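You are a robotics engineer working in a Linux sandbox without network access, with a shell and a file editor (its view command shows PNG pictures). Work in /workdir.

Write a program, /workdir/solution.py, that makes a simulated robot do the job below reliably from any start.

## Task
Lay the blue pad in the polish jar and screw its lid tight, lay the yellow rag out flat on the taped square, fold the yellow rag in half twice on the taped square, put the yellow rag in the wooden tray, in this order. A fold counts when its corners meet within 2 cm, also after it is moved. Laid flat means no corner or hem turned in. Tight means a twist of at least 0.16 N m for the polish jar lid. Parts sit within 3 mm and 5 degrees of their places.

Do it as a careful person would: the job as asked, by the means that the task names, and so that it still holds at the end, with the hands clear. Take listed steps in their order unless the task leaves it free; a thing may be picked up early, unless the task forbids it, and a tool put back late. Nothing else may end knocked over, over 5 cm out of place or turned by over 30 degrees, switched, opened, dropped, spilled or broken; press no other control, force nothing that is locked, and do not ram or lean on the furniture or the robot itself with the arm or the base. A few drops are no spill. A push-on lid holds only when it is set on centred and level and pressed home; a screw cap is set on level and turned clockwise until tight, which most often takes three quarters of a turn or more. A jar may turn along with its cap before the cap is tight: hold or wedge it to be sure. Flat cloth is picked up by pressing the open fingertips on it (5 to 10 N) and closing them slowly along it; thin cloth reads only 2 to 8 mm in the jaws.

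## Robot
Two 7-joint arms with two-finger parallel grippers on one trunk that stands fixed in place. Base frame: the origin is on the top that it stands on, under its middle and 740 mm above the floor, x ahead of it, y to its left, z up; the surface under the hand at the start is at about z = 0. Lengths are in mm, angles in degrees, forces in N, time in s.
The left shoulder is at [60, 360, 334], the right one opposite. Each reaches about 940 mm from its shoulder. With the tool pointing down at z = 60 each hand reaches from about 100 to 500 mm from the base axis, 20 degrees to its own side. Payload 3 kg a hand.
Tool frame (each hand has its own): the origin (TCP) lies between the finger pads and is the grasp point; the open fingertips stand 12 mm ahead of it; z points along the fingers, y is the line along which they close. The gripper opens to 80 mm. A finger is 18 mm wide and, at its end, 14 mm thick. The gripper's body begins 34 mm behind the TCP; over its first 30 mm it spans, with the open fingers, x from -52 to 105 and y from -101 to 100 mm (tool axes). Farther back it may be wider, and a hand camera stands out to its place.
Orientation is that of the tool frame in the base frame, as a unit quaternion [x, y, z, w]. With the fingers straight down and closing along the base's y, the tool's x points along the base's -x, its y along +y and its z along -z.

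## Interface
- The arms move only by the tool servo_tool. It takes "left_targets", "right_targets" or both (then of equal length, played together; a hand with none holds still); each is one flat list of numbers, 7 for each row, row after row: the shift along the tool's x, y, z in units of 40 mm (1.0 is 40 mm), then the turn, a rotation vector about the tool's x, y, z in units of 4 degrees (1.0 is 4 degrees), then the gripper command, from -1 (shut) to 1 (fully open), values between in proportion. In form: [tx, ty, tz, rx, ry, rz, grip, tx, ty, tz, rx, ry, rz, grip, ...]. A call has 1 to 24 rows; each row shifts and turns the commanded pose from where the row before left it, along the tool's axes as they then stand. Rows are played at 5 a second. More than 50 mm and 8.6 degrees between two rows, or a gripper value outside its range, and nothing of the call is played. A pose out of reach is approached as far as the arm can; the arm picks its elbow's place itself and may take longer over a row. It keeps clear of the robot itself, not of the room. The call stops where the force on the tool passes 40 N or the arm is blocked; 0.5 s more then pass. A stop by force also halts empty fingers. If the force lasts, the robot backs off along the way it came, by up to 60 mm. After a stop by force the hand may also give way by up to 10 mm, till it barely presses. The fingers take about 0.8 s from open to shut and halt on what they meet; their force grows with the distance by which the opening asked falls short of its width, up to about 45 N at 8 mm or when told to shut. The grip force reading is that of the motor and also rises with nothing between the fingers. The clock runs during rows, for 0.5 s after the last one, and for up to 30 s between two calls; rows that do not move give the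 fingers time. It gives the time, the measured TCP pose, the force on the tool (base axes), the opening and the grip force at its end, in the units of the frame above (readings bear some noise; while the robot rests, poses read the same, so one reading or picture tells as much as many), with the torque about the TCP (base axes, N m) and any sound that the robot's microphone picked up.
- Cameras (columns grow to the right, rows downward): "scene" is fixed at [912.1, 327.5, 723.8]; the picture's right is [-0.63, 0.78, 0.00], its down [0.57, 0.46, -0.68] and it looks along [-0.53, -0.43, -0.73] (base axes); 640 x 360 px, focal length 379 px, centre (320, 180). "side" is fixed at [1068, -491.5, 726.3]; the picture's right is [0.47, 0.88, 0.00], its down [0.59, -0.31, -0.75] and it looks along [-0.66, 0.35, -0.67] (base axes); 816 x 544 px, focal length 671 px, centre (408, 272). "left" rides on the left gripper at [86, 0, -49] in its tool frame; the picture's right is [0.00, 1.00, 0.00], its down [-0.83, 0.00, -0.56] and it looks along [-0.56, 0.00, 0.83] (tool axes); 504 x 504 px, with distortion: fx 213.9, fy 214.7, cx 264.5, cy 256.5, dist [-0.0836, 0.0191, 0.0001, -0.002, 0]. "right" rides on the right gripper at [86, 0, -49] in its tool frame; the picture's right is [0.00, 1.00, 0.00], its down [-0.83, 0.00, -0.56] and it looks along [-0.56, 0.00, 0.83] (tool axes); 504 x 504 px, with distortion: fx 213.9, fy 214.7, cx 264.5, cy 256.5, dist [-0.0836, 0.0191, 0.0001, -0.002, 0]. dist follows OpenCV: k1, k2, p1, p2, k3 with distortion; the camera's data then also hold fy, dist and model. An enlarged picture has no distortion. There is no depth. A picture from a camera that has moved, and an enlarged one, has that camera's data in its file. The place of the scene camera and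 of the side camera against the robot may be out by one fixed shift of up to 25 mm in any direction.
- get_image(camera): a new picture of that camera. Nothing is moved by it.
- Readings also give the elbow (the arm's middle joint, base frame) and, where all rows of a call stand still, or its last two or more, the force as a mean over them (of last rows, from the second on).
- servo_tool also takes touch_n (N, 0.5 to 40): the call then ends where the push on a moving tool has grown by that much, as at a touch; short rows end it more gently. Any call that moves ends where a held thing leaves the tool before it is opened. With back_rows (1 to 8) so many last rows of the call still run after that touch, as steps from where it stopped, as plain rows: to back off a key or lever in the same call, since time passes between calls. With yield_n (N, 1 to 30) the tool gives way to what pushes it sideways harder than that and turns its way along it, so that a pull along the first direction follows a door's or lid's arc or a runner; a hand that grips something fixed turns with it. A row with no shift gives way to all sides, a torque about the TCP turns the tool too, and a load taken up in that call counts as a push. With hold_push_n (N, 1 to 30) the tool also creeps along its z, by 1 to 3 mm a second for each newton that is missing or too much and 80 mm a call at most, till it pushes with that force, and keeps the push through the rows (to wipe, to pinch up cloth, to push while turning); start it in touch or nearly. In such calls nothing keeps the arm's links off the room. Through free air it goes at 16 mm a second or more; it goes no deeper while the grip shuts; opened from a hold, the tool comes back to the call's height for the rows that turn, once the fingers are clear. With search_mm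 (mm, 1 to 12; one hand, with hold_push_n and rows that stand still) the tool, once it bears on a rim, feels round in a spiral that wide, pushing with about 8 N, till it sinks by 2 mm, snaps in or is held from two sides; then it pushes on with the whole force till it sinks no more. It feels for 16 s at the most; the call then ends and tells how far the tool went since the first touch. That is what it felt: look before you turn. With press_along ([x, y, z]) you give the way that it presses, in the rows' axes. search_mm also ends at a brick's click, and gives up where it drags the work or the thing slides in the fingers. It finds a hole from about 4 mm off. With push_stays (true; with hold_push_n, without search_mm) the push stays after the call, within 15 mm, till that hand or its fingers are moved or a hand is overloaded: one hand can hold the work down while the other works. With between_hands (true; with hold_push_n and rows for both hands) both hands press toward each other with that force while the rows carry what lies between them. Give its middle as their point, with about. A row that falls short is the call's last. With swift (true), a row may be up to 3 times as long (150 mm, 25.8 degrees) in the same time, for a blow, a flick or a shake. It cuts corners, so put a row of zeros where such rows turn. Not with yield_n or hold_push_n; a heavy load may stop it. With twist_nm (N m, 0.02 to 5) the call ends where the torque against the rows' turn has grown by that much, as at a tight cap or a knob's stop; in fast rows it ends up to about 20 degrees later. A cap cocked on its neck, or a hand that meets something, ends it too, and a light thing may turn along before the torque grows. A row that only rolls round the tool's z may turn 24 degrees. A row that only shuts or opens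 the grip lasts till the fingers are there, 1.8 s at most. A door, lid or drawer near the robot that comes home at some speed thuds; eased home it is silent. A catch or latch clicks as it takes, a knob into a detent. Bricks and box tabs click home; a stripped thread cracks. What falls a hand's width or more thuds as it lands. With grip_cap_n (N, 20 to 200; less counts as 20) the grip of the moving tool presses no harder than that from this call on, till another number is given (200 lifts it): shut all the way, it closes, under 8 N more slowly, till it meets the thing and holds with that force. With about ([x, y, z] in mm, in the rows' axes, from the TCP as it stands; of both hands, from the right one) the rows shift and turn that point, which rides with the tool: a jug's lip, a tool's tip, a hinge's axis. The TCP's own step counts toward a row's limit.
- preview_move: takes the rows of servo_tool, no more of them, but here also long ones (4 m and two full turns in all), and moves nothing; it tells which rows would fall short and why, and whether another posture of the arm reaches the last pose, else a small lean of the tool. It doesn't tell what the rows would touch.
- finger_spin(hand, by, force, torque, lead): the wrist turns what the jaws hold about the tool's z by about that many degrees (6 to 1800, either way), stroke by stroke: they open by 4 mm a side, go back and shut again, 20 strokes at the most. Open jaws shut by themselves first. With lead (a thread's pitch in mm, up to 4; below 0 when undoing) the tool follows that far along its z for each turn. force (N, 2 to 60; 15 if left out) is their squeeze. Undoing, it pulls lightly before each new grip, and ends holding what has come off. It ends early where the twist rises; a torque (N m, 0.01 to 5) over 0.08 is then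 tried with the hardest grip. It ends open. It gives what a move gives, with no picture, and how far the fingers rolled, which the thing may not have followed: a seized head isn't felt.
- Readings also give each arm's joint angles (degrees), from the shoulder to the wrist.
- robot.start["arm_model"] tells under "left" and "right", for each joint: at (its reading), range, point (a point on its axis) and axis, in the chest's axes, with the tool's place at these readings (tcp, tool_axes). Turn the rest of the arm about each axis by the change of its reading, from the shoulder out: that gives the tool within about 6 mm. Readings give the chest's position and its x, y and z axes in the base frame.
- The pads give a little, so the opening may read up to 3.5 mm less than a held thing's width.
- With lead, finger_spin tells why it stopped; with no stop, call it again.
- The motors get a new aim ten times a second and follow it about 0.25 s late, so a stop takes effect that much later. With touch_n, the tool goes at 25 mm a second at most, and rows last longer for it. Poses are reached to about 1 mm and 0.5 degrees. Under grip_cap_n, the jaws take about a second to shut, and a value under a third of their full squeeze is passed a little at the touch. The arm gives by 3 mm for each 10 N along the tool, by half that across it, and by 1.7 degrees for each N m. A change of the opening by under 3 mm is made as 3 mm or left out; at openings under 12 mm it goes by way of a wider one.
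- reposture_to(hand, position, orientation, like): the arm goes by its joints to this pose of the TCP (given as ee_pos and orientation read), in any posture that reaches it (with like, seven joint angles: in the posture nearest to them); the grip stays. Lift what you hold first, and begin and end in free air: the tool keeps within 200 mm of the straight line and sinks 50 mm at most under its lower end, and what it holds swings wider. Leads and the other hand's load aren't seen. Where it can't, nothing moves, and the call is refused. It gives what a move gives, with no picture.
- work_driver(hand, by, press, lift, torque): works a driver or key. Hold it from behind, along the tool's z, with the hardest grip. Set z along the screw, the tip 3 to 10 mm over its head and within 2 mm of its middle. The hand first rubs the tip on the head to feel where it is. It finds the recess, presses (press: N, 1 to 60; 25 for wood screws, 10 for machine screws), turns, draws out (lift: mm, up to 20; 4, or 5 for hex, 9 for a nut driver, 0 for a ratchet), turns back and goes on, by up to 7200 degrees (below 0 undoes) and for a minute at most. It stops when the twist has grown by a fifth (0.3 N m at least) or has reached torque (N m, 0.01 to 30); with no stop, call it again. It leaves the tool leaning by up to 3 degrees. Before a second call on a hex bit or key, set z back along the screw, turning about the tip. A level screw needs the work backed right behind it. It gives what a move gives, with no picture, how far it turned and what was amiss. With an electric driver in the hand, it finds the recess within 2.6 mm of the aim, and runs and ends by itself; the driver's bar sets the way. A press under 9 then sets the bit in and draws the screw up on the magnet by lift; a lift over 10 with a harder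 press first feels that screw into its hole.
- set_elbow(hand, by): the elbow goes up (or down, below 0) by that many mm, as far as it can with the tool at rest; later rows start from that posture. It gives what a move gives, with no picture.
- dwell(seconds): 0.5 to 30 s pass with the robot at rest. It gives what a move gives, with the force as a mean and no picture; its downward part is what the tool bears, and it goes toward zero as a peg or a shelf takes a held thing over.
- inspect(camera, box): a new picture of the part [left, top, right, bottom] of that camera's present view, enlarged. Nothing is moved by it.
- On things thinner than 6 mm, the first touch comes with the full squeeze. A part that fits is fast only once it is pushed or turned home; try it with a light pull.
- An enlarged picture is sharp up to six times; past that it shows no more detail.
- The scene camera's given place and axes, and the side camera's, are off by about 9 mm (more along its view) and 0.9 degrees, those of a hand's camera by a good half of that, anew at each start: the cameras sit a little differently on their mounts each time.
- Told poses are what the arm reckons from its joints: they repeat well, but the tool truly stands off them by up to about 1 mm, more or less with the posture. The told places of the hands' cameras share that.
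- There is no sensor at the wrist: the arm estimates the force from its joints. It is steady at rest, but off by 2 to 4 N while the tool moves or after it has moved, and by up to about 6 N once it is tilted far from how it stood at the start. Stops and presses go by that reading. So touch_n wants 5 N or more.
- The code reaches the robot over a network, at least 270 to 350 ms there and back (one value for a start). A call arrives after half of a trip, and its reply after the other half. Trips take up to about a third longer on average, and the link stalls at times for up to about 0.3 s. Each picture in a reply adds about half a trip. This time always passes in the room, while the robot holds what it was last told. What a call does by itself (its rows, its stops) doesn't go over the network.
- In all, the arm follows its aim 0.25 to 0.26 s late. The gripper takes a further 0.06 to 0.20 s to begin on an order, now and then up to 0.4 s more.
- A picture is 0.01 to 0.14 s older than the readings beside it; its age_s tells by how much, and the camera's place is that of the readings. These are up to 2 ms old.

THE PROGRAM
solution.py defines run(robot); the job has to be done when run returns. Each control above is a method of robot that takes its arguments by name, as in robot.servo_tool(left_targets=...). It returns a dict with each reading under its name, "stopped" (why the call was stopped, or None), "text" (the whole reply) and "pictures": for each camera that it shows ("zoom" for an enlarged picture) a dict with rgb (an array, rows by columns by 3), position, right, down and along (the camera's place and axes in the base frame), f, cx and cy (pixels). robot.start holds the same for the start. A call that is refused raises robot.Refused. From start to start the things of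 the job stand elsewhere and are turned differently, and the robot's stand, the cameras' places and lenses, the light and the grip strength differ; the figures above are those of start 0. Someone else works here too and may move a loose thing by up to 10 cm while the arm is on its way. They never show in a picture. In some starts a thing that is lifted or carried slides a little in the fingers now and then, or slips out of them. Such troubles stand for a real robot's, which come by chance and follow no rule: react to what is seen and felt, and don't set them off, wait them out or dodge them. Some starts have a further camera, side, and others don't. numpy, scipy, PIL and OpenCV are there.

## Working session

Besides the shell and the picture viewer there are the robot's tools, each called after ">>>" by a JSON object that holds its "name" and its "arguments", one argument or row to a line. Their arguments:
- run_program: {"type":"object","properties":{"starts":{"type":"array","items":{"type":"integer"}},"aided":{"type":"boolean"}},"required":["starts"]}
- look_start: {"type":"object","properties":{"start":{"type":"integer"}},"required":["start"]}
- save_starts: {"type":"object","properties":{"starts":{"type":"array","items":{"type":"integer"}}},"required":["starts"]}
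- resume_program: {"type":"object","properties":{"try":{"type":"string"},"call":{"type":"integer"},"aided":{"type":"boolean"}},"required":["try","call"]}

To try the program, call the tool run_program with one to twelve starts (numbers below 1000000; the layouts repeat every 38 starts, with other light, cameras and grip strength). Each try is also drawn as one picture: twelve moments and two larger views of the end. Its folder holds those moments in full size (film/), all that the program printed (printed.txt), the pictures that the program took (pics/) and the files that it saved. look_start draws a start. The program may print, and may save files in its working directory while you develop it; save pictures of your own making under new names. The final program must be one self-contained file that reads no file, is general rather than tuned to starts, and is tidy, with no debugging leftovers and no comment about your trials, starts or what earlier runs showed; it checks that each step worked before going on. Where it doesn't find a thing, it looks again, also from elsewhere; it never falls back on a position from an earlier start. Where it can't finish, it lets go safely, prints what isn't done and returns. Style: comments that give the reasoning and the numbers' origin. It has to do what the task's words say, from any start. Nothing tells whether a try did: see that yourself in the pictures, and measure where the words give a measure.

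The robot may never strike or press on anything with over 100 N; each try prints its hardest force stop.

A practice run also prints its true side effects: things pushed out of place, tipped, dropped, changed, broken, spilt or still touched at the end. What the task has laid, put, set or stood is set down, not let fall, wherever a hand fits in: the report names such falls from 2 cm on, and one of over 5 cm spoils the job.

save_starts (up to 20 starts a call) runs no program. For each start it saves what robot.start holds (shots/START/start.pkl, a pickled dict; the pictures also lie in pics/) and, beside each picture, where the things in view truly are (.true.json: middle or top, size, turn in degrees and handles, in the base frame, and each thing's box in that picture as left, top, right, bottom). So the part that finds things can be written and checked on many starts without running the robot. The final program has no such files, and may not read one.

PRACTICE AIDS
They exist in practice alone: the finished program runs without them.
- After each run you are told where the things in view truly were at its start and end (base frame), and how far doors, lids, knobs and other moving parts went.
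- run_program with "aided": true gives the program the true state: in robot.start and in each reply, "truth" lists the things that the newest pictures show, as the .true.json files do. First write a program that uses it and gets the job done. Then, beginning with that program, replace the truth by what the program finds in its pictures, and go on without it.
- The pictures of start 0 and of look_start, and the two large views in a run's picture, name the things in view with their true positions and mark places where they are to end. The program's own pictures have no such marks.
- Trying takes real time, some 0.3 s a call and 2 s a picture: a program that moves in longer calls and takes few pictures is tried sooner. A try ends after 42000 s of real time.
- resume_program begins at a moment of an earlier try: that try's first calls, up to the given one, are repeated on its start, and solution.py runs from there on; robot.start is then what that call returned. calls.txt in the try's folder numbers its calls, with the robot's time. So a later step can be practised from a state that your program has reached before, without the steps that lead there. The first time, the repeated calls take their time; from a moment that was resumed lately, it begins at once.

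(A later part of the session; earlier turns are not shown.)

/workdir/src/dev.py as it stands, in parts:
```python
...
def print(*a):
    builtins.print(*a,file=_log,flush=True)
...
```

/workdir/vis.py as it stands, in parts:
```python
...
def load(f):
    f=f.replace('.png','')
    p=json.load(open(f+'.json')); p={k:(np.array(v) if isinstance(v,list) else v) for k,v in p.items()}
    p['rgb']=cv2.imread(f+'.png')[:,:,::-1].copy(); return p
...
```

View /tmp/a.png

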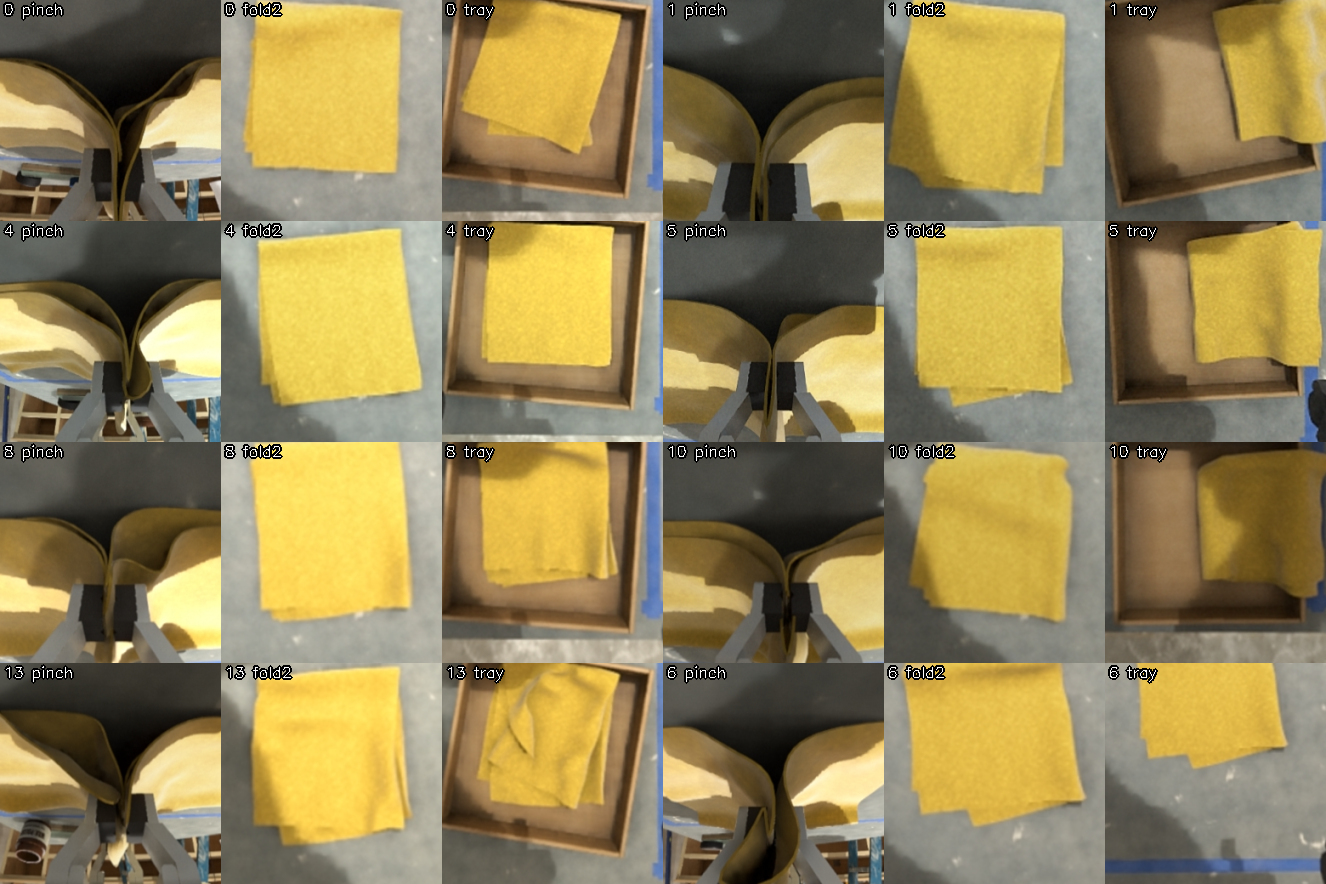

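```bash
cd /workdir && for s in 1 5 10 0 4; do grep " tray" runs/019_start$s/log.txt; done; python - <<'E'
import pickle
s=pickle.load(open('/workdir/shots/0/start.pkl','rb')); m=s['arm_model']['right']; print(type(m), m.keys() if isinstance(m,dict) else len(m)); 
import json; print(json.dumps(m,default=lambda x:x.tolist())[:1100])
E
```

```text
 tray 257 l z331.9 F-0.4 w80.0 g0.1 r z111.4 F-0.9 w3.6 g19.8  SHORT
 tray 241 l z331.0 F0.6 w80.1 g0.0 r z92.3 F-0.3 w3.1 g33.0  SHORT
 tray 260 l z330.9 F-0.4 w80.0 g0.1 r z90.0 F-0.1 w4.7 g15.9  SHORT
 tray 243 l z329.8 F0.5 w79.6 g0.0 r z41.4 F0.6 w4.2 g11.4  
 tray 264 l z330.5 F-1.2 w79.9 g0.1 r z40.4 F0.1 w4.8 g28.0  
<class 'dict'> dict_keys(['at', 'range', 'point', 'axis', 'slides', 'tcp', 'tool_axes'])
{"at": [5.68, -2.56, 4.31, 123.27, 0.23, 59.28, 9.85], "range": [[-164.0, 164.0], [-99.0, 99.0], [-164.0, 164.0], [6.0, 174.0], [-164.0, 164.0], [-33.0, 179.0], [-209.0, 119.0]], "point": [[60.0, -360.0, 0.0], [60.0, -360.0, 0.0], [46.0, -361.4, 315.7], [127.1, -347.1, 319.4], [493.8, -282.9, 194.2], [493.8, -282.9, 194.2], [580.5, -267.9, 87.2]], "axis": [[0.0, 0.0, 1.0], [-0.099, 0.9951, 0.0], [-0.0445, -0.0044, 0.999], [-0.1734, 0.9848, -0.0034], [0.847, 0.1474, -0.5108], [-0.1714, 0.9852, 0.0001], [0.0, 0.0001, -1.0]], "slides": [false, false, false, false, false, false, false], "tcp": [580.5, -267.8, -12.8], "tool_axes": [[-1.0, -0.0004, 0.0], [-0.0004, 1.0, 0.0001], [0.0, 0.0001, -1.0]]}
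```

```bash
cd /workdir; ls; ls src; wc -l src/*.py; cat b.sh; cat src/head.py src/geo.py src/view.py
```

```text
b.sh
build.sh
cams.py
devlib.py
mock.py
mont.py
pics
runs
shots
solution.py
src
start0
strip.py
summ.py
t_cal.py
t_rag.py
vis.py
zm.sh
core0.py
dev.py
e1.py
e10.py
e2.py
e3.py
e4.py
e5.py
e6.py
e7.py
e7a.py
e8.py
e9.py
eyes.py
geo.py
head.py
m10.py
m11.py
ragsee.py
rig.py
tape.py
view.py
   76 src/core0.py
   11 src/dev.py
   22 src/e1.py
   54 src/e10.py
   18 src/e2.py
   32 src/e3.py
   16 src/e4.py
   52 src/e5.py
   49 src/e6.py
   90 src/e7.py
   14 src/e7a.py
   16 src/e8.py
   89 src/e9.py
   39 src/eyes.py
   38 src/geo.py
    6 src/head.py
   44 src/m10.py
   82 src/m11.py
   31 src/ragsee.py
   87 src/rig.py
  116 src/tape.py
   67 src/view.py
 1049 total
#!/bin/bash
# b.sh part... : dev build with the common parts
cd /workdir; F=""; for n in head geo view tape rig eyes ragsee dev "$@"; do F="$F src/$n.py"; done; cat $F > solution.py; python mock.py ${M:-0}; tail -${T:-3} /tmp/mock_start${M:-0}/log.txt | cut -c1-150
import cv2
import numpy as np
from scipy import ndimage
from scipy.optimize import least_squares
from scipy.spatial.transform import Rotation as Rot

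HANDS = ("left", "right")
UP = np.array([0.0, 0.0, 1.0])


def heading(degrees):
    """Unit vectors on the table for these angles from the x axis."""
    radians = np.radians(degrees)
    return np.stack([np.cos(radians), np.sin(radians)], -1)


def bearing(vector):
    return float(np.degrees(np.arctan2(vector[1], vector[0])))


def wrap(degrees, middle=0.0):
    return (degrees - middle + 180) % 360 - 180 + middle


def length(vector):
    return float(np.linalg.norm(vector))


def unit(vector):
    return np.asarray(vector, float) / max(length(vector), 1e-9)


def at(xy, z):
    return np.array([xy[0], xy[1], z], float)


def turn(axis, degrees):
    return Rot.from_rotvec(unit(axis) * degrees, degrees=True).as_matrix()


def down(yaw, pitch=0.0):
    """The tool pointing down, with its camera on the side opposite to `yaw` and the jaws
    closing across it. A pitch above 0 tips the fingers toward the camera's side."""
    return turn(UP, yaw) @ turn((0, 1, 0), pitch) @ np.diag([-1.0, 1.0, -1.0])
class View:
    """One picture with its camera. `mount` (3 angles in degrees, 3 shifts in mm, in
    the camera's axes) corrects the told pose for the way the camera really sits."""

    def __init__(self, picture, mount=None):
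        self.rgb = np.asarray(picture["rgb"], np.float32)
        self.told_axes = np.column_stack([picture[k] for k in ("right", "down", "along")])
        self.told_pos = np.array(picture["position"], float)
        self.focal = np.array([picture["f"], picture.get("fy", picture["f"])], float)
        self.centre = np.array([picture["cx"], picture["cy"]], float)
        self.dist = np.array(picture.get("dist", np.zeros(5)), float)
        self.remount(np.zeros(6) if mount is None else mount)

    def remount(self, mount):
        self.axes = self.told_axes @ Rot.from_rotvec(mount[:3], degrees=True).as_matrix()
        self.pos = self.told_pos + self.told_axes @ mount[3:]

    def project(self, points):
        local = (np.asarray(points, float) - self.pos) @ self.axes
        depth = np.maximum(local[..., 2], 1e-3)
        x, y = local[..., 0] / depth, local[..., 1] / depth
        k1, k2, p1, p2, k3 = self.dist
        r2 = np.minimum(x * x + y * y, 6.0)  # the lens model holds only inside the picture
        k = 1 + k1 * r2 + k2 * r2 ** 2 + k3 * r2 ** 3
        bent = np.stack([x * k + 2 * p1 * x * y + p2 * (r2 + 2 * x * x),
                         y * k + p1 * (r2 + 2 * y * y) + 2 * p2 * x * y], -1)
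        return np.clip(bent * self.focal + self.centre, -1e4, 1e4)

    def flat_pixels(self, pixels):
        """Pixels as directions [x, y, 1] in the camera's axes."""
        bent = ((np.asarray(pixels, float) - self.centre) / self.focal).reshape(-1, 1, 2)
        flat = cv2.undistortPointsIter(bent, np.eye(3), self.dist, None, None,
                                       (cv2.TERM_CRITERIA_COUNT, 30, 0)).reshape(-1, 2)
        return np.column_stack([flat, np.ones(len(flat))])

    def on_plane(self, flat, z=0.0):
        rays = flat @ self.axes.T
        return self.pos + rays * ((z - self.pos[2]) / rays[:, 2:])

    def sample(self, points, image=None):
        """Colours at points of the room (rows x columns x 3); 0 outside the picture."""
        pixels = self.project(points).astype(np.float32)
        return cv2.remap(self.rgb if image is None else image, pixels[..., 0], pixels[..., 1],
                         cv2.INTER_LINEAR)

    def plan(self, grid, z=0.0, image=None):
        """The picture as seen from straight above, on a Grid at height z."""
        return self.sample(grid.points(z), image)


class Grid:
    """A raster on the table: rows run along x, columns along y."""

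    def __init__(self, centre, half, step=1.0):
        self.step = step
        self.origin = np.asarray(centre, float)[:2] - half
        self.shape = tuple(np.broadcast_to(np.round(2 * np.asarray(half) / step), 2).astype(int))

    def points(self, z=0.0):
        cells = np.stack(np.indices(self.shape), -1)
        return np.concatenate([self.place(cells), np.full(self.shape + (1,), z)], -1)

    def place(self, cells):
        return self.origin + np.asarray(cells, float) * self.step

    def cell(self, xy):
        return (np.asarray(xy, float)[..., :2] - self.origin) / self.step
```

```bash
cd /workdir; cat src/rig.py src/eyes.py src/ragsee.py src/dev.py
```

```text
# Joint 7 gives each hand about 330 degrees of yaw over the bench; these are the middles.
YAW_MIDDLE = {"left": -100.0, "right": 52.0}


class Rig:
    """The two arms, moved by goals in the base frame. A goal is (position, axes, opening);
    what is None or left out stays. Rows count from the pose last asked for, not from the
    measured one, so that pose is tracked here."""

    def __init__(self, robot):
        self.robot, self.now = robot, robot.start
        self.opening = {hand: self.width(hand) for hand in HANDS}
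        self.aim = {}
        self.sync()

    def pos(self, hand):
        return np.array(self.now[hand + "_ee_pos"], float)

    def axes(self, hand):
        return Rot.from_quat(self.now[hand + "_orientation"]).as_matrix()

    def width(self, hand):
        return float(self.now[hand + "_width"])

    def force(self, hand):
        return np.array(self.now[hand + "_force"], float)

    def sync(self, hands=HANDS):
        for hand in hands:
            self.aim[hand] = (self.pos(hand), self.axes(hand))

    @staticmethod
    def split(hand, axes):
        """An orientation as a yaw within the hand's range and a lean (rotation vector)."""
        yaw = wrap(bearing((axes[1, 1], -axes[0, 1])), YAW_MIDDLE[hand])
        return yaw, Rot.from_matrix(down(yaw).T @ axes).as_rotvec(degrees=True)

    def yaw(self, hand):
        return self.split(hand, self.aim[hand][1])[0]

    def play(self, paths, **options):
        """Plays poses (position, axes, opening), one a row. False if cut short."""
        for first in range(0, len(next(iter(paths.values()))), 24):
            targets = {}
            for hand, path in paths.items():
                rows = []
                for pos, axes, opening in path[first:first + 24]:
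                    last_pos, last_axes = self.aim[hand]
                    rows += [*(last_axes.T @ (pos - last_pos) / 40),
                             *(Rot.from_matrix(last_axes.T @ axes).as_rotvec(degrees=True) / 4),
                             np.clip(opening / 40 - 1, -1, 1)]
                    self.aim[hand], self.opening[hand] = (pos, axes), opening
                targets[hand + "_targets"] = [float(x) for x in rows]
            self.now = self.robot.servo_tool(**targets, **options)
            if self.now["stopped"] or "out of reach" in self.now["text"]:
                self.sync(paths)
                return False
        return True

    def follow(self, legs, **options):
        """Straight legs in one go. A leg maps hands to goals, and may give "step" (mm a
        row) and "rest" (rows of standing still at its end)."""
        hands = [hand for hand in HANDS if any(hand in leg for leg in legs)]
        last = {hand: (*self.aim[hand], self.opening[hand]) for hand in hands}
        paths = {hand: [] for hand in hands}
        for leg in legs:
            count, ends = 1, {}
            for hand in hands:
                goal = (*leg.get(hand, ()), None, None, None)
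                pos, axes, opening = (old if new is None else new for old, new in zip(last[hand], goal))
                a, b = (np.r_[p, np.hstack(self.split(hand, r))] for p, r in (last[hand][:2], (pos, axes)))
                ends[hand] = (a, b, opening)
                # A row may be 50 mm and 8.6 degrees long.
                count = max(count, int(np.ceil(length(b[:3] - a[:3]) / leg.get("step", 45) - 1e-6)),
                            int(np.ceil(length(b[3:] - a[3:]) / 7.5)))
            for hand, (a, b, opening) in ends.items():
                for share in np.minimum(np.arange(1, count + leg.get("rest", 0) + 1) / count, 1):
                    x = a + (b - a) * share
                    axes = down(x[3]) @ Rot.from_rotvec(x[4:], degrees=True).as_matrix()
                    paths[hand].append((x[:3], axes, opening))
                last[hand] = paths[hand][-1]
        return self.play(paths, **options)

    def move(self, **leg):
        return self.follow([leg])


class Eyes:
    """The hand cameras. They sit up to 2 cm off their told places, so they are first fitted
    on the tape; the fixed cameras are too far off and too often hidden to be of use."""

    # Poses (position, yaw, pitch) that show the tape from different sides and heights.
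    SURVEY = ({"left": ((520, 100, 300), -20, 25), "right": ((470, -200, 300), 0, 25)},
              {"left": ((460, 60, 220), -90, 10), "right": ((480, -220, 220), 80, 10)},
              {"left": ((450, 70, 300), -160, 20), "right": ((430, -260, 300), 150, 20)})

    def __init__(self, rig):
        self.rig = rig
        views = {hand: [View(rig.robot.start["pictures"][hand])] for hand in HANDS}
        for poses in self.SURVEY:
            rig.move(**{hand: (np.array(p, float), down(yaw, pitch), 80)
                        for hand, (p, yaw, pitch) in poses.items()})
            for hand in HANDS:
                views[hand].append(View(rig.robot.get_image(camera=hand)["pictures"][hand]))
        self.white = {hand: np.median([table_colour(v) for v in views[hand]], axis=0).astype(np.float32)
                      for hand in HANDS}
        for hand in HANDS:
            for view in views[hand]:
                view.rgb /= self.white[hand]
        square = find_square(views["left"] + views["right"])
        self.mounts, self.square, errors = calibrate(views, square)
        self.survey = views

    def view(self, hand, box=None):
        if box is None:
            reply = self.rig.robot.get_image(camera=hand)
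            picture = reply["pictures"][hand]
        else:
            reply = self.rig.robot.inspect(camera=hand, box=[int(x) for x in box])
            picture = reply["pictures"]["zoom"]
        self.reply = reply
        view = View(picture, self.mounts[hand])
        view.rgb /= self.white[hand]
        return view


def yellowness(colours):
    """The rag reads 0.13; the top, the tape, the wood and the green board read about 0."""
    red, green, blue = np.moveaxis(colours, -1, 0)
    return np.minimum(2 * green - red - blue, (red - blue) / 2) / (red + green + blue + 15)


class Outline:
    """The rag's outline on the top."""

    def __init__(self, view, grid, z=2.0, level=0.055):
        yellow = cv2.GaussianBlur(yellowness(view.plan(grid, z)), (0, 0), 1.0)
        core = ndimage.binary_opening(yellow > 0.075, iterations=2)
        mask = (yellow > level) & ndimage.binary_dilation(core, iterations=12)
        contours, _ = cv2.findContours(mask.astype(np.uint8), cv2.RETR_EXTERNAL, cv2.CHAIN_APPROX_NONE)
        contour = max(contours, key=cv2.contourArea)[:, 0, ::-1]
        self.points = grid.place(contour)
        self.area = cv2.contourArea(contour) * grid.step ** 2
        yaw = wrap(4 * cv2.minAreaRect(self.points.astype(np.float32))[2]) / 4
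        # far left, near left, near right, far right
        self.corners = self.points[(self.points @ heading(yaw + np.array([45, 135, 225, 315])).T).argmax(axis=0)]

    def middle(self, side, inset=0.0):
        """The middle of a side (0 left, 1 near, 2 right, 3 far) and the way inward."""
        a, b = self.corners[side], self.corners[(side + 1) % 4]
        along = unit(b - a)
        inward = np.array([-along[1], along[0]])
        offsets = self.points - (a + b) / 2
        depth = offsets[np.abs(offsets @ along) < 25] @ inward
        return (a + b) / 2 + (np.median(depth[depth < 50]) + inset) * inward, inward


import builtins, os
def start_no(): return int(os.getcwd().split('start')[-1].split('_')[0])
_log=open('log.txt','a')
def print(*a):
    builtins.print(*a,file=_log,flush=True)
def rag(r):
    t=[t for t in r.get('truth',[]) if t['name']=='yellow rag']
    return t[0] if t else None
def ragp(r):
    t=rag(r)
    return f"RAG {[[int(x) for x in c] for c in t['own_corners']]} open {t['lies_open']} top {t['top_z']}" if t else 'RAG none'
```

```bash
cd /workdir; cat src/e10.py src/m11.py; cat src/tape.py
```

```text
np.set_printoptions(precision=0, suppress=True, linewidth=200)
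def show(g,tag,hs=HANDS):
    r=g.now; print(tag,int(r['time']),*[f"{h[0]} z{r[h+'_ee_pos'][2]} F{r[h+'_force'][2]} w{r[h+'_width']} g{r[h+'_finger_force']}" for h in hs],(r.get('stopped') or '')[11:50], 'SHORT' if 'out of reach' in r['text'] else '')
def pinch(g,goals,w,press):
    g.move(**{h:(at(xy,60),down(yaw),w) for h,(xy,yaw) in goals.items()})
    Z=lambda f:14.8-f/1.9
    leg=lambda z,w,**k:dict({h:(at(xy,z),None,w) for h,(xy,yaw) in goals.items()},**k)
    g.follow([leg(24,w,step=20),leg(17,w,step=4),leg(Z(press),w,step=1,rest=1)]); show(g,' down')
    for k in range(5):
        now=max(g.width(h) for h in goals); f=press
        if g.now['stopped'] and 'force' in g.now['stopped']: f=2
        legs=[leg(Z(f),now,step=1)] if g.now['stopped'] else []
        legs+=[leg(Z(f)+0.05*(-1)**i,x) for i,x in enumerate(np.arange(w-8,11,-8).tolist()+[0]) if x<now-3 or x==0]
        if g.follow(legs): break
        show(g,' STOP')
    show(g,' pinch')
def look(g,e,tag):
    c=e.square.centre
    g.move(right=(at(c+[15,0],340),down(0,30),80),left=(at(c+[-30,370],330),down(-45),80))
    v=e.view('right'); t=rag(e.reply); o=Outline(v,Grid(c,260))
    print(tag,ragp(e.reply).replace(', ',','),spread(t) if tag!='FLAT' else ''); print('  seen',o.corners.astype(int).tolist(),int(o.area)); return o,t
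def spread(t):
    C=np.array(t['own_corners']); return [round(float(np.linalg.norm(C[i]-C[j]))) for i,j in ((0,1),(2,3),(0,3),(1,2),(0,2),(1,3))]
def lay(g,base,way,total,L,var,zend):
    leg=lambda d,z,**k:dict({h:(at(p+way*(d-total),z),) for h,p in base.items()},**k)
    if var==0: pre=leg(0,L+10,step=30,rest=3); legs=[leg(84,L-34,step=48)]
    else: pre=leg(88,L+20,step=30,rest=3); legs=[leg(0,L+12,step=48),leg(35,L-21,step=49),leg(80,L-40,step=49)]
    g.follow([pre])
    g.follow(legs+[leg(total-25,zend+8,step=25),leg(total,zend,step=12)]); show(g,' lay')
def release(g,hands,w,shift=0):
    g.follow([dict({h:(None,None,w) for h in hands},rest=1),{h:(g.aim[h][0]+[0,0,70],) for h in hands}])
def flatten(g,e,zr=60,sep=280):
    c=np.array([334,-226.]); d=np.array([1,1])/2**.5
    g.move(left=(at([500,60],250),down(-90)),right=(at([400,-260],250),down(45)))
    pinch(g,{'right':(c+25*d,45),'left':(np.array([484,-48.]),-160)},60,3)
    both=lambda x,z,tilt=0,**kw: dict(right=(np.array([x,-140-sep/2,z]),turn((0,1,0),-tilt)@down(45)),left=(np.array([x,-140+sep/2,z]),turn((0,1,0),-tilt)@down(-45)),**kw)
    g.follow([dict(right=(g.aim['right'][0]+[15,0,50],),left=(g.aim['left'][0]+[0,0,50],),step=25),dict(right=(at([600,-265],370),down(45)),left=(at([600,-15],370),down(-45)),step=35),both(600,370,step=10)])
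    if not g.follow([both(750,370,25,step=30,rest=2),both(750,300,25,step=25,rest=1),both(640,290,step=25),both(360,zr+20,step=30),both(338,zr,step=10)]): raise Exception('lay')
    g.follow([dict(right=(None,None,60),left=(None,None,60),rest=3),dict(right=(g.aim['right'][0]+[40,0,60],),left=(g.aim['left'][0]+[0,0,60],))])
    return look(g,e,'FLAT')
def fold1(g,e,o,shift,var=2):
    n,_=o.middle(1,14); f,_=o.middle(3,14); u=unit(f-n); v=np.array([-u[1],u[0]]); a=bearing(u); n=n-shift*v; f=f-shift*v
    g.move(right=(at(f-[0,60],200),down(a+180)),left=(at(n+[0,100],200),down(a)))
    pinch(g,{'right':(f,a+180),'left':(n,a)},60,6)
    hf=np.linalg.norm(f-n)/2; m=np.array([480,-56.])
    g.follow([dict(right=(at(f,200),),left=(at(n,200),),step=25),dict(right=(at([480+hf,-140],200),down(180)),left=(at([480-hf,-140],200),down(0)),step=25)])
    lay(g,{'right':m+[hf,0],'left':m-[hf,0]},np.array([0,1.]),250,165,var,22)
    release(g,HANDS,40)
    g.move(right=(at([600,-300],250),down(90)),left=(at([400,100],250),down(-45)))
    return look(g,e,'FOLD1')
def run(robot):
    try: main(robot)
    except Exception:
        import traceback; print(traceback.format_exc())
def roll(g,h): return float(np.degrees(np.arcsin(g.axes(h)[2,1])))
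def pinch2(g,goals,w,press,st=8,level=True,tag=''):
    # goals: hand -> (contact xy, yaw, tilt)
    P={}
    for h,(xy,yaw,tilt) in goals.items():
        R=down(yaw,-tilt); c=R@np.array([9. if tilt else 0,0,14.3]); P[h]=[at(xy,0)-c,R]
    leg=lambda dz,w,**k:dict({h:(p+[0,0,dz],R,w) for h,(p,R) in P.items()},**k)
    for k in range(3):
        g.follow([leg(45,w),leg(10,w,step=20),leg(3.5,w,step=4,rest=1)]) if k==0 else g.follow([leg(12,w,rest=3),leg(3.5,w,step=4,rest=1)])
        r0=[roll(g,h) for h in goals]
        if level and k==0:
            for h,r in zip(goals,r0): P[h][1]=P[h][1]@turn((1,0,0),r*np.sign(-P[h][1][2,2]))
        dz=0.5-press/1.9
        ok=g.follow([leg(dz,w,step=1,rest=1)])
        print('  ',tag,'down',*[f"{h[0]} roll {a:.2f}>{roll(g,h):.2f} z{g.pos(h)[2]-P[h][0][2]:.1f} F{g.force(h)[2]} M{np.array(g.now[h+'_moment'])@g.axes(h)[:,0]:.2f}" for h,a in zip(goals,r0)])
        for j in range(3):
            if not ok and 'force' in (g.now['stopped'] or ''): break
            now=max(g.width(h) for h in goals)
            legs=[leg(dz,now,step=1)] if not ok else []
            ok=g.follow(legs+[leg(dz+0.06*(-1)**i,x) for i,x in enumerate(np.arange(w-st,11,-st).tolist()+[0]) if x<now-2 or x==0])
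            if ok: return P
        show(g,'   STOP'); press=max(press-2,2)
    return P
VAR={'a':(60,6,0,8,False),'b':(60,6,0,8,True),'c':(60,5,20,8,True),'d':(36,6,0,8,True),'e':(36,5,20,8,True),'f':(80,5,20,8,True),'g':(60,10,0,8,True),'h':(60,6,0,3.2,True)}
def corners(g): return np.array(rag(g.robot.get_image(camera='scene'))['own_corners'])[:,:2].astype(float)
def main(robot):
    g=Rig(robot); s=start_no(); e=Eyes(g)
    k=[0,1,2,3,4,5,6,7,8,10,13,14].index(s)
    o,t=flatten(g,e)
    if not t or t['lies_open']<0.8: return
    C=corners(g)
    g.move(right=(at([650,-200],200),down(180)),left=(at([300,-40],200),down(0)))
    for j in range(5):
        name='abcdefgh'[(k*5+j*3)%8] if j<4 else 'bcce'[k%4]; w,press,tilt,st,level=VAR[name]
        n=(C[2]+C[3])/2; f=(C[0]+C[1])/2; u=unit(f-n); v=np.array([-u[1],u[0]]); a=bearing(u); ins=10 if tilt else 14
        P=pinch2(g,{'left':(n+ins*u,a,tilt),'right':(f-ins*u,a+180,tilt)},w,press,st,level,name)
        D=(corners(g)-C)@v
        print('P',name,f'near asym {(D[2]+D[3])/2:.1f} gather {(D[3]-D[2])/2:.1f} w{g.width("left")} far asym {(D[0]+D[1])/2:.1f} gather {(D[0]-D[1])/2:.1f} w{g.width("right")} side {length(C[2]-C[3]):.0f} {length(C[0]-C[1]):.0f} t{int(g.now["time"])}')
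        if j==4: break
        leg=lambda dz,w,**k:dict({h:(p+[0,0,dz],R,w) for h,(p,R) in P.items()},**k)
        g.follow([leg(-0.6,6)]+[leg(-0.6+0.06*(-1)**i,x) for i,x in enumerate(range(16,81,16))]+[leg(-0.6,80,rest=2)]); g.follow([leg(45,80)])
        C=corners(g)
    hf=length(f-n)/2-14; m=np.array([480,-56.]); L=165+(60-w)/2
    g.follow([dict(right=(at(f-14*u,200),down(a+180)),left=(at(n+14*u,200),down(a)),step=25),dict(right=(at([480+hf,-140],200),down(180)),left=(at([480-hf,-140],200),down(0)),step=25)])
    lay(g,{'right':m+[hf,0],'left':m-[hf,0]},np.array([0,1.]),250,L,2,22)
    release(g,HANDS,40)
    g.move(right=(at([600,-300],250),down(90)),left=(at([400,100],250),down(-45)))
    o,t=look(g,e,'FOLD1')
    if max(spread(t)[:2])>50: return
    for j in range(3):
        tilt,press,st=[(20,4,3.2),(0,5,3.2),(20,6,8),(20,6,3.2)][(k+j)%4]
        hem,inw=o.middle(2,20); cre,_=o.middle(0,10); v=unit(cre-hem); a=bearing(v)
        g.move(right=(at(hem-[0,30],200),down(a)),left=(at(cre+[0,50],200),down(a+180)))
        P=pinch2(g,{'right':(hem,a,tilt),'left':(cre,a+180,0)},80,press,st)
        leg=lambda dz,w,**k:dict({h:(p+[0,0,dz],R,w) for h,(p,R) in P.items()},**k)
        g.follow([leg(36,0,step=12,rest=1)]); V=e.view('right'); e.view('left'); al=at((-inw[1],inw[0]),0)
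        y=yellowness(V.sample(np.array([[at(hem+inw*i,1)+al*j for j in(-6,0,6)] for i in(-8,-2,4)]))).mean(1)*100
        print('TWO',(tilt,press,st),'yel',y,'w',g.width('right'),g.width('left'))
        if y.max()<6 and min(g.width('right'),g.width('left'))>1: break
        g.follow([leg(3,0,step=12),leg(-0.3,6,step=1)]+[leg(-0.3+0.06*(-1)**i,x) for i,x in enumerate(range(16,81,16))]+[leg(-0.3,80,rest=2)]); g.follow([leg(80,80)])
        g.move(right=(at([600,-300],250),down(90)),left=(at([400,100],250),down(-45))); o,t=look(g,e,'AGAIN')
    else: return
    hf=length(P['left'][0][:2]-P['right'][0][:2])/2; m=np.array([395,-130.]); Rr=down(90,-tilt); dz=P['right'][0][2]-14.3
    g.follow([leg(200,0,step=25),dict(right=(at([480,-130-hf],215),Rr),left=(at([480,-130+hf],215),down(-90)),step=25)])
    lay(g,{'right':m-[0,hf],'left':m+[0,hf]},np.array([-1.,0]),270,175,2,26)
    release(g,HANDS,40)
    g.move(right=(at([470,-260],250),down(60)),left=(at([400,100],250),down(-45)))
    o,t=look(g,e,'FOLD2')
    if max(spread(t))>60: return
    tray=[x for x in robot.start['truth'] if x['name']=='wooden tray'][0]; tc=np.array((tray.get('top') or tray['centre'])[:2]); ta=tray['yaw']-90
    p,inw=o.middle(1,16); yaw=bearing(inw)+90
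    P=pinch2(g,{'right':(p,yaw,0)},64,4)
    if k%2==0:
        way=-heading(ta); L=185
        Q=lambda d,z,**kw:dict(right=(at(tc+way*(d-112),z),down(ta+90)),**kw)
        g.follow([dict(right=(at(p,L+65),),step=25),Q(-45,L+65,step=30,rest=2),Q(-45,L+20,step=20),Q(15,L+12,step=20),Q(185,48,step=20),Q(195,42,step=10)])
    else:
        way=-heading(ta+90); Q=lambda d,z,**kw:dict(right=(at(tc+way*(d-112),z),down(ta+180)),**kw)
        g.follow([dict(right=(at(p,90),),step=20),Q(-130,110,step=20),Q(60,110,step=20),Q(185,55,step=20),Q(195,42,step=10)])
    show(g,' tray'); release(g,['right'],18)
    g.move(right=(at(tc-[10,0],300),down(0,30),80)); e.view('right'); t=rag(e.reply)
    print('TRAY',((np.array(t['own_corners'])[:,:2]-tc)@heading([ta,ta+90]).T).astype(int).tolist(),[c[2] for c in t['own_corners']],t['top_z'],spread(t))
def table_colour(view):
    """The mean colour of the grey top in this picture: the camera's white balance."""
    colours = view.plan(Grid((480, -100), (200, 350), 5)).reshape(-1, 3)
    grey = np.ptp(colours, axis=1) < 0.3 * colours.max(axis=1)
    colour = np.median(colours[grey], axis=0) if grey.sum() > 50 else np.ones(3)
    return colour / colour.mean()


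def blueness(colours):
    """Of white-balanced colours: the top reads 0, tape and pad 0.2, rag and wood -0.3."""
    return (colours[..., 2] - colours[..., 0]) / (colours.sum(-1) + 15)


class Square:
    """The taped square: four strips, each a line normal . p = offset on the top."""

    def __init__(self, angles, offsets):
        self.angles, self.offsets = np.array(angles, float), np.array(offsets, float)

    @property
    def normals(self):
        return heading(self.angles)

    @property
    def corners(self):
        n, d = self.normals, self.offsets
        return np.array([np.linalg.solve(n[[i - 1, i]], d[[i - 1, i]]) for i in range(4)])

    @property
    def centre(self):
        return self.corners.mean(axis=0)

    @property
    def yaw(self):
        return float(np.mean(self.angles - [0, 90, 180, 270]))

    def margin(self, points):
        """How far the outermost point lies inside the middle line of the tape."""
        return float((self.offsets - np.asarray(points)[:, :2] @ self.normals.T).min())


def find_square(views):
    """A first fit: the turn at which the blue on the top falls into two pairs of lines."""
    grid = Grid((450, -150), (330, 450), 3)
    blue = sum((blueness(v.plan(grid)) > 0.1).astype(int) for v in views)
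    points = grid.place(np.argwhere(blue >= 2))
    if len(points) < 500:
        return None
    best = (0, None)
    for yaw in np.arange(-45, 45, 1.0):
        score, lines = 0, []
        for normal in heading([yaw, yaw + 90]):
            counts = np.bincount((points @ normal + 1500).astype(int), minlength=3000)
            counts = ndimage.gaussian_filter1d(counts.astype(float), 6)
            first = counts.argmax()
            score += counts[first]
            counts[max(first - 150, 0):first + 150] = 0
            score += counts.max()
            lines.append(sorted([first - 1500, counts.argmax() - 1500]))
        if score > best[0]:
            (x0, x1), (y0, y1) = lines
            best = (score, Square(yaw + np.array([0, 90, 180, 270]), [x1, y1, -x0, -y0]))
    return best[1]


def tape_marks(view, square):
    """Where the middle of each strip shows in a picture: (directions, strip numbers)."""
    across = np.arange(-30, 30.1, 1.0)
    corners, marks, strips = square.corners, [], []
    for i, normal in enumerate(square.normals):
        along = np.linspace(corners[i], corners[(i + 1) % 4], 40)[4:-4]
        points = along[:, None] + across[None, :, None] * normal
        colours = view.sample(np.dstack([points, np.zeros(points.shape[:2])]))
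        for row, colour in zip(points, colours):
            blue = blueness(colour)
            on = np.flatnonzero(blue > blue.max() / 2)
            if blue.max() < 0.13 or not 13 <= len(on) <= 26 or np.ptp(on) >= len(on):
                continue
            a, b = on[0], on[-1]
            if a < 6 or b > len(across) - 7:
                continue
            # Bare top must show on both sides, or a finger or the rag shifts the middle.
            beside = colour[[a - 6, b + 6]]
            bright = beside.sum(-1)
            if np.abs(blueness(beside)).max() > 0.05 or bright.min() < 0.8 * bright.max():
                continue
            weight = np.clip(blue[a - 5:b + 6] / blue.max() - 0.2, 0, 0.6)
            marks.append([*(weight @ row[a - 5:b + 6] / weight.sum()), 0.0])
            strips.append(i)
    if not marks:
        return np.zeros((0, 3)), np.zeros(0, int)
    return view.flat_pixels(view.project(marks)), np.array(strips)


def calibrate(views, square):
    """Fits both hand cameras' mounts and the square, so that every picture shows the
    tape in the same place. `views` maps a hand to its pictures."""
    mounts = np.zeros((2, 6))
    spread = np.array([0.5, 0.5, 0.5, 5.0, 5.0, 10.0])  # about the stated error of a mount
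    for _ in range(2):
        seen = [(k, v, *tape_marks(v, square)) for k, hand in enumerate(HANDS) for v in views[hand]]

        def misfit(x):
            lines, errors = Square(x[12:16], x[16:20]), []
            for k, view, flat, strips in seen:
                view.remount(x[6 * k:6 * k + 6])
                spots = view.on_plane(flat)
                off = (spots[:, :2] * lines.normals[strips]).sum(-1) - lines.offsets[strips]
                errors.append(off * 350 / np.linalg.norm(spots - view.pos, axis=1))
            return np.concatenate(errors + [(x[:12].reshape(2, 6) / spread).ravel() * 0.5])

        fit = least_squares(misfit, np.r_[mounts.ravel(), square.angles, square.offsets],
                            loss="soft_l1", f_scale=0.7)
        mounts, square = fit.x[:12].reshape(2, 6), Square(fit.x[12:16], fit.x[16:20])
        errors = misfit(fit.x)[:-12]
    return dict(zip(HANDS, mounts)), square, errors
```

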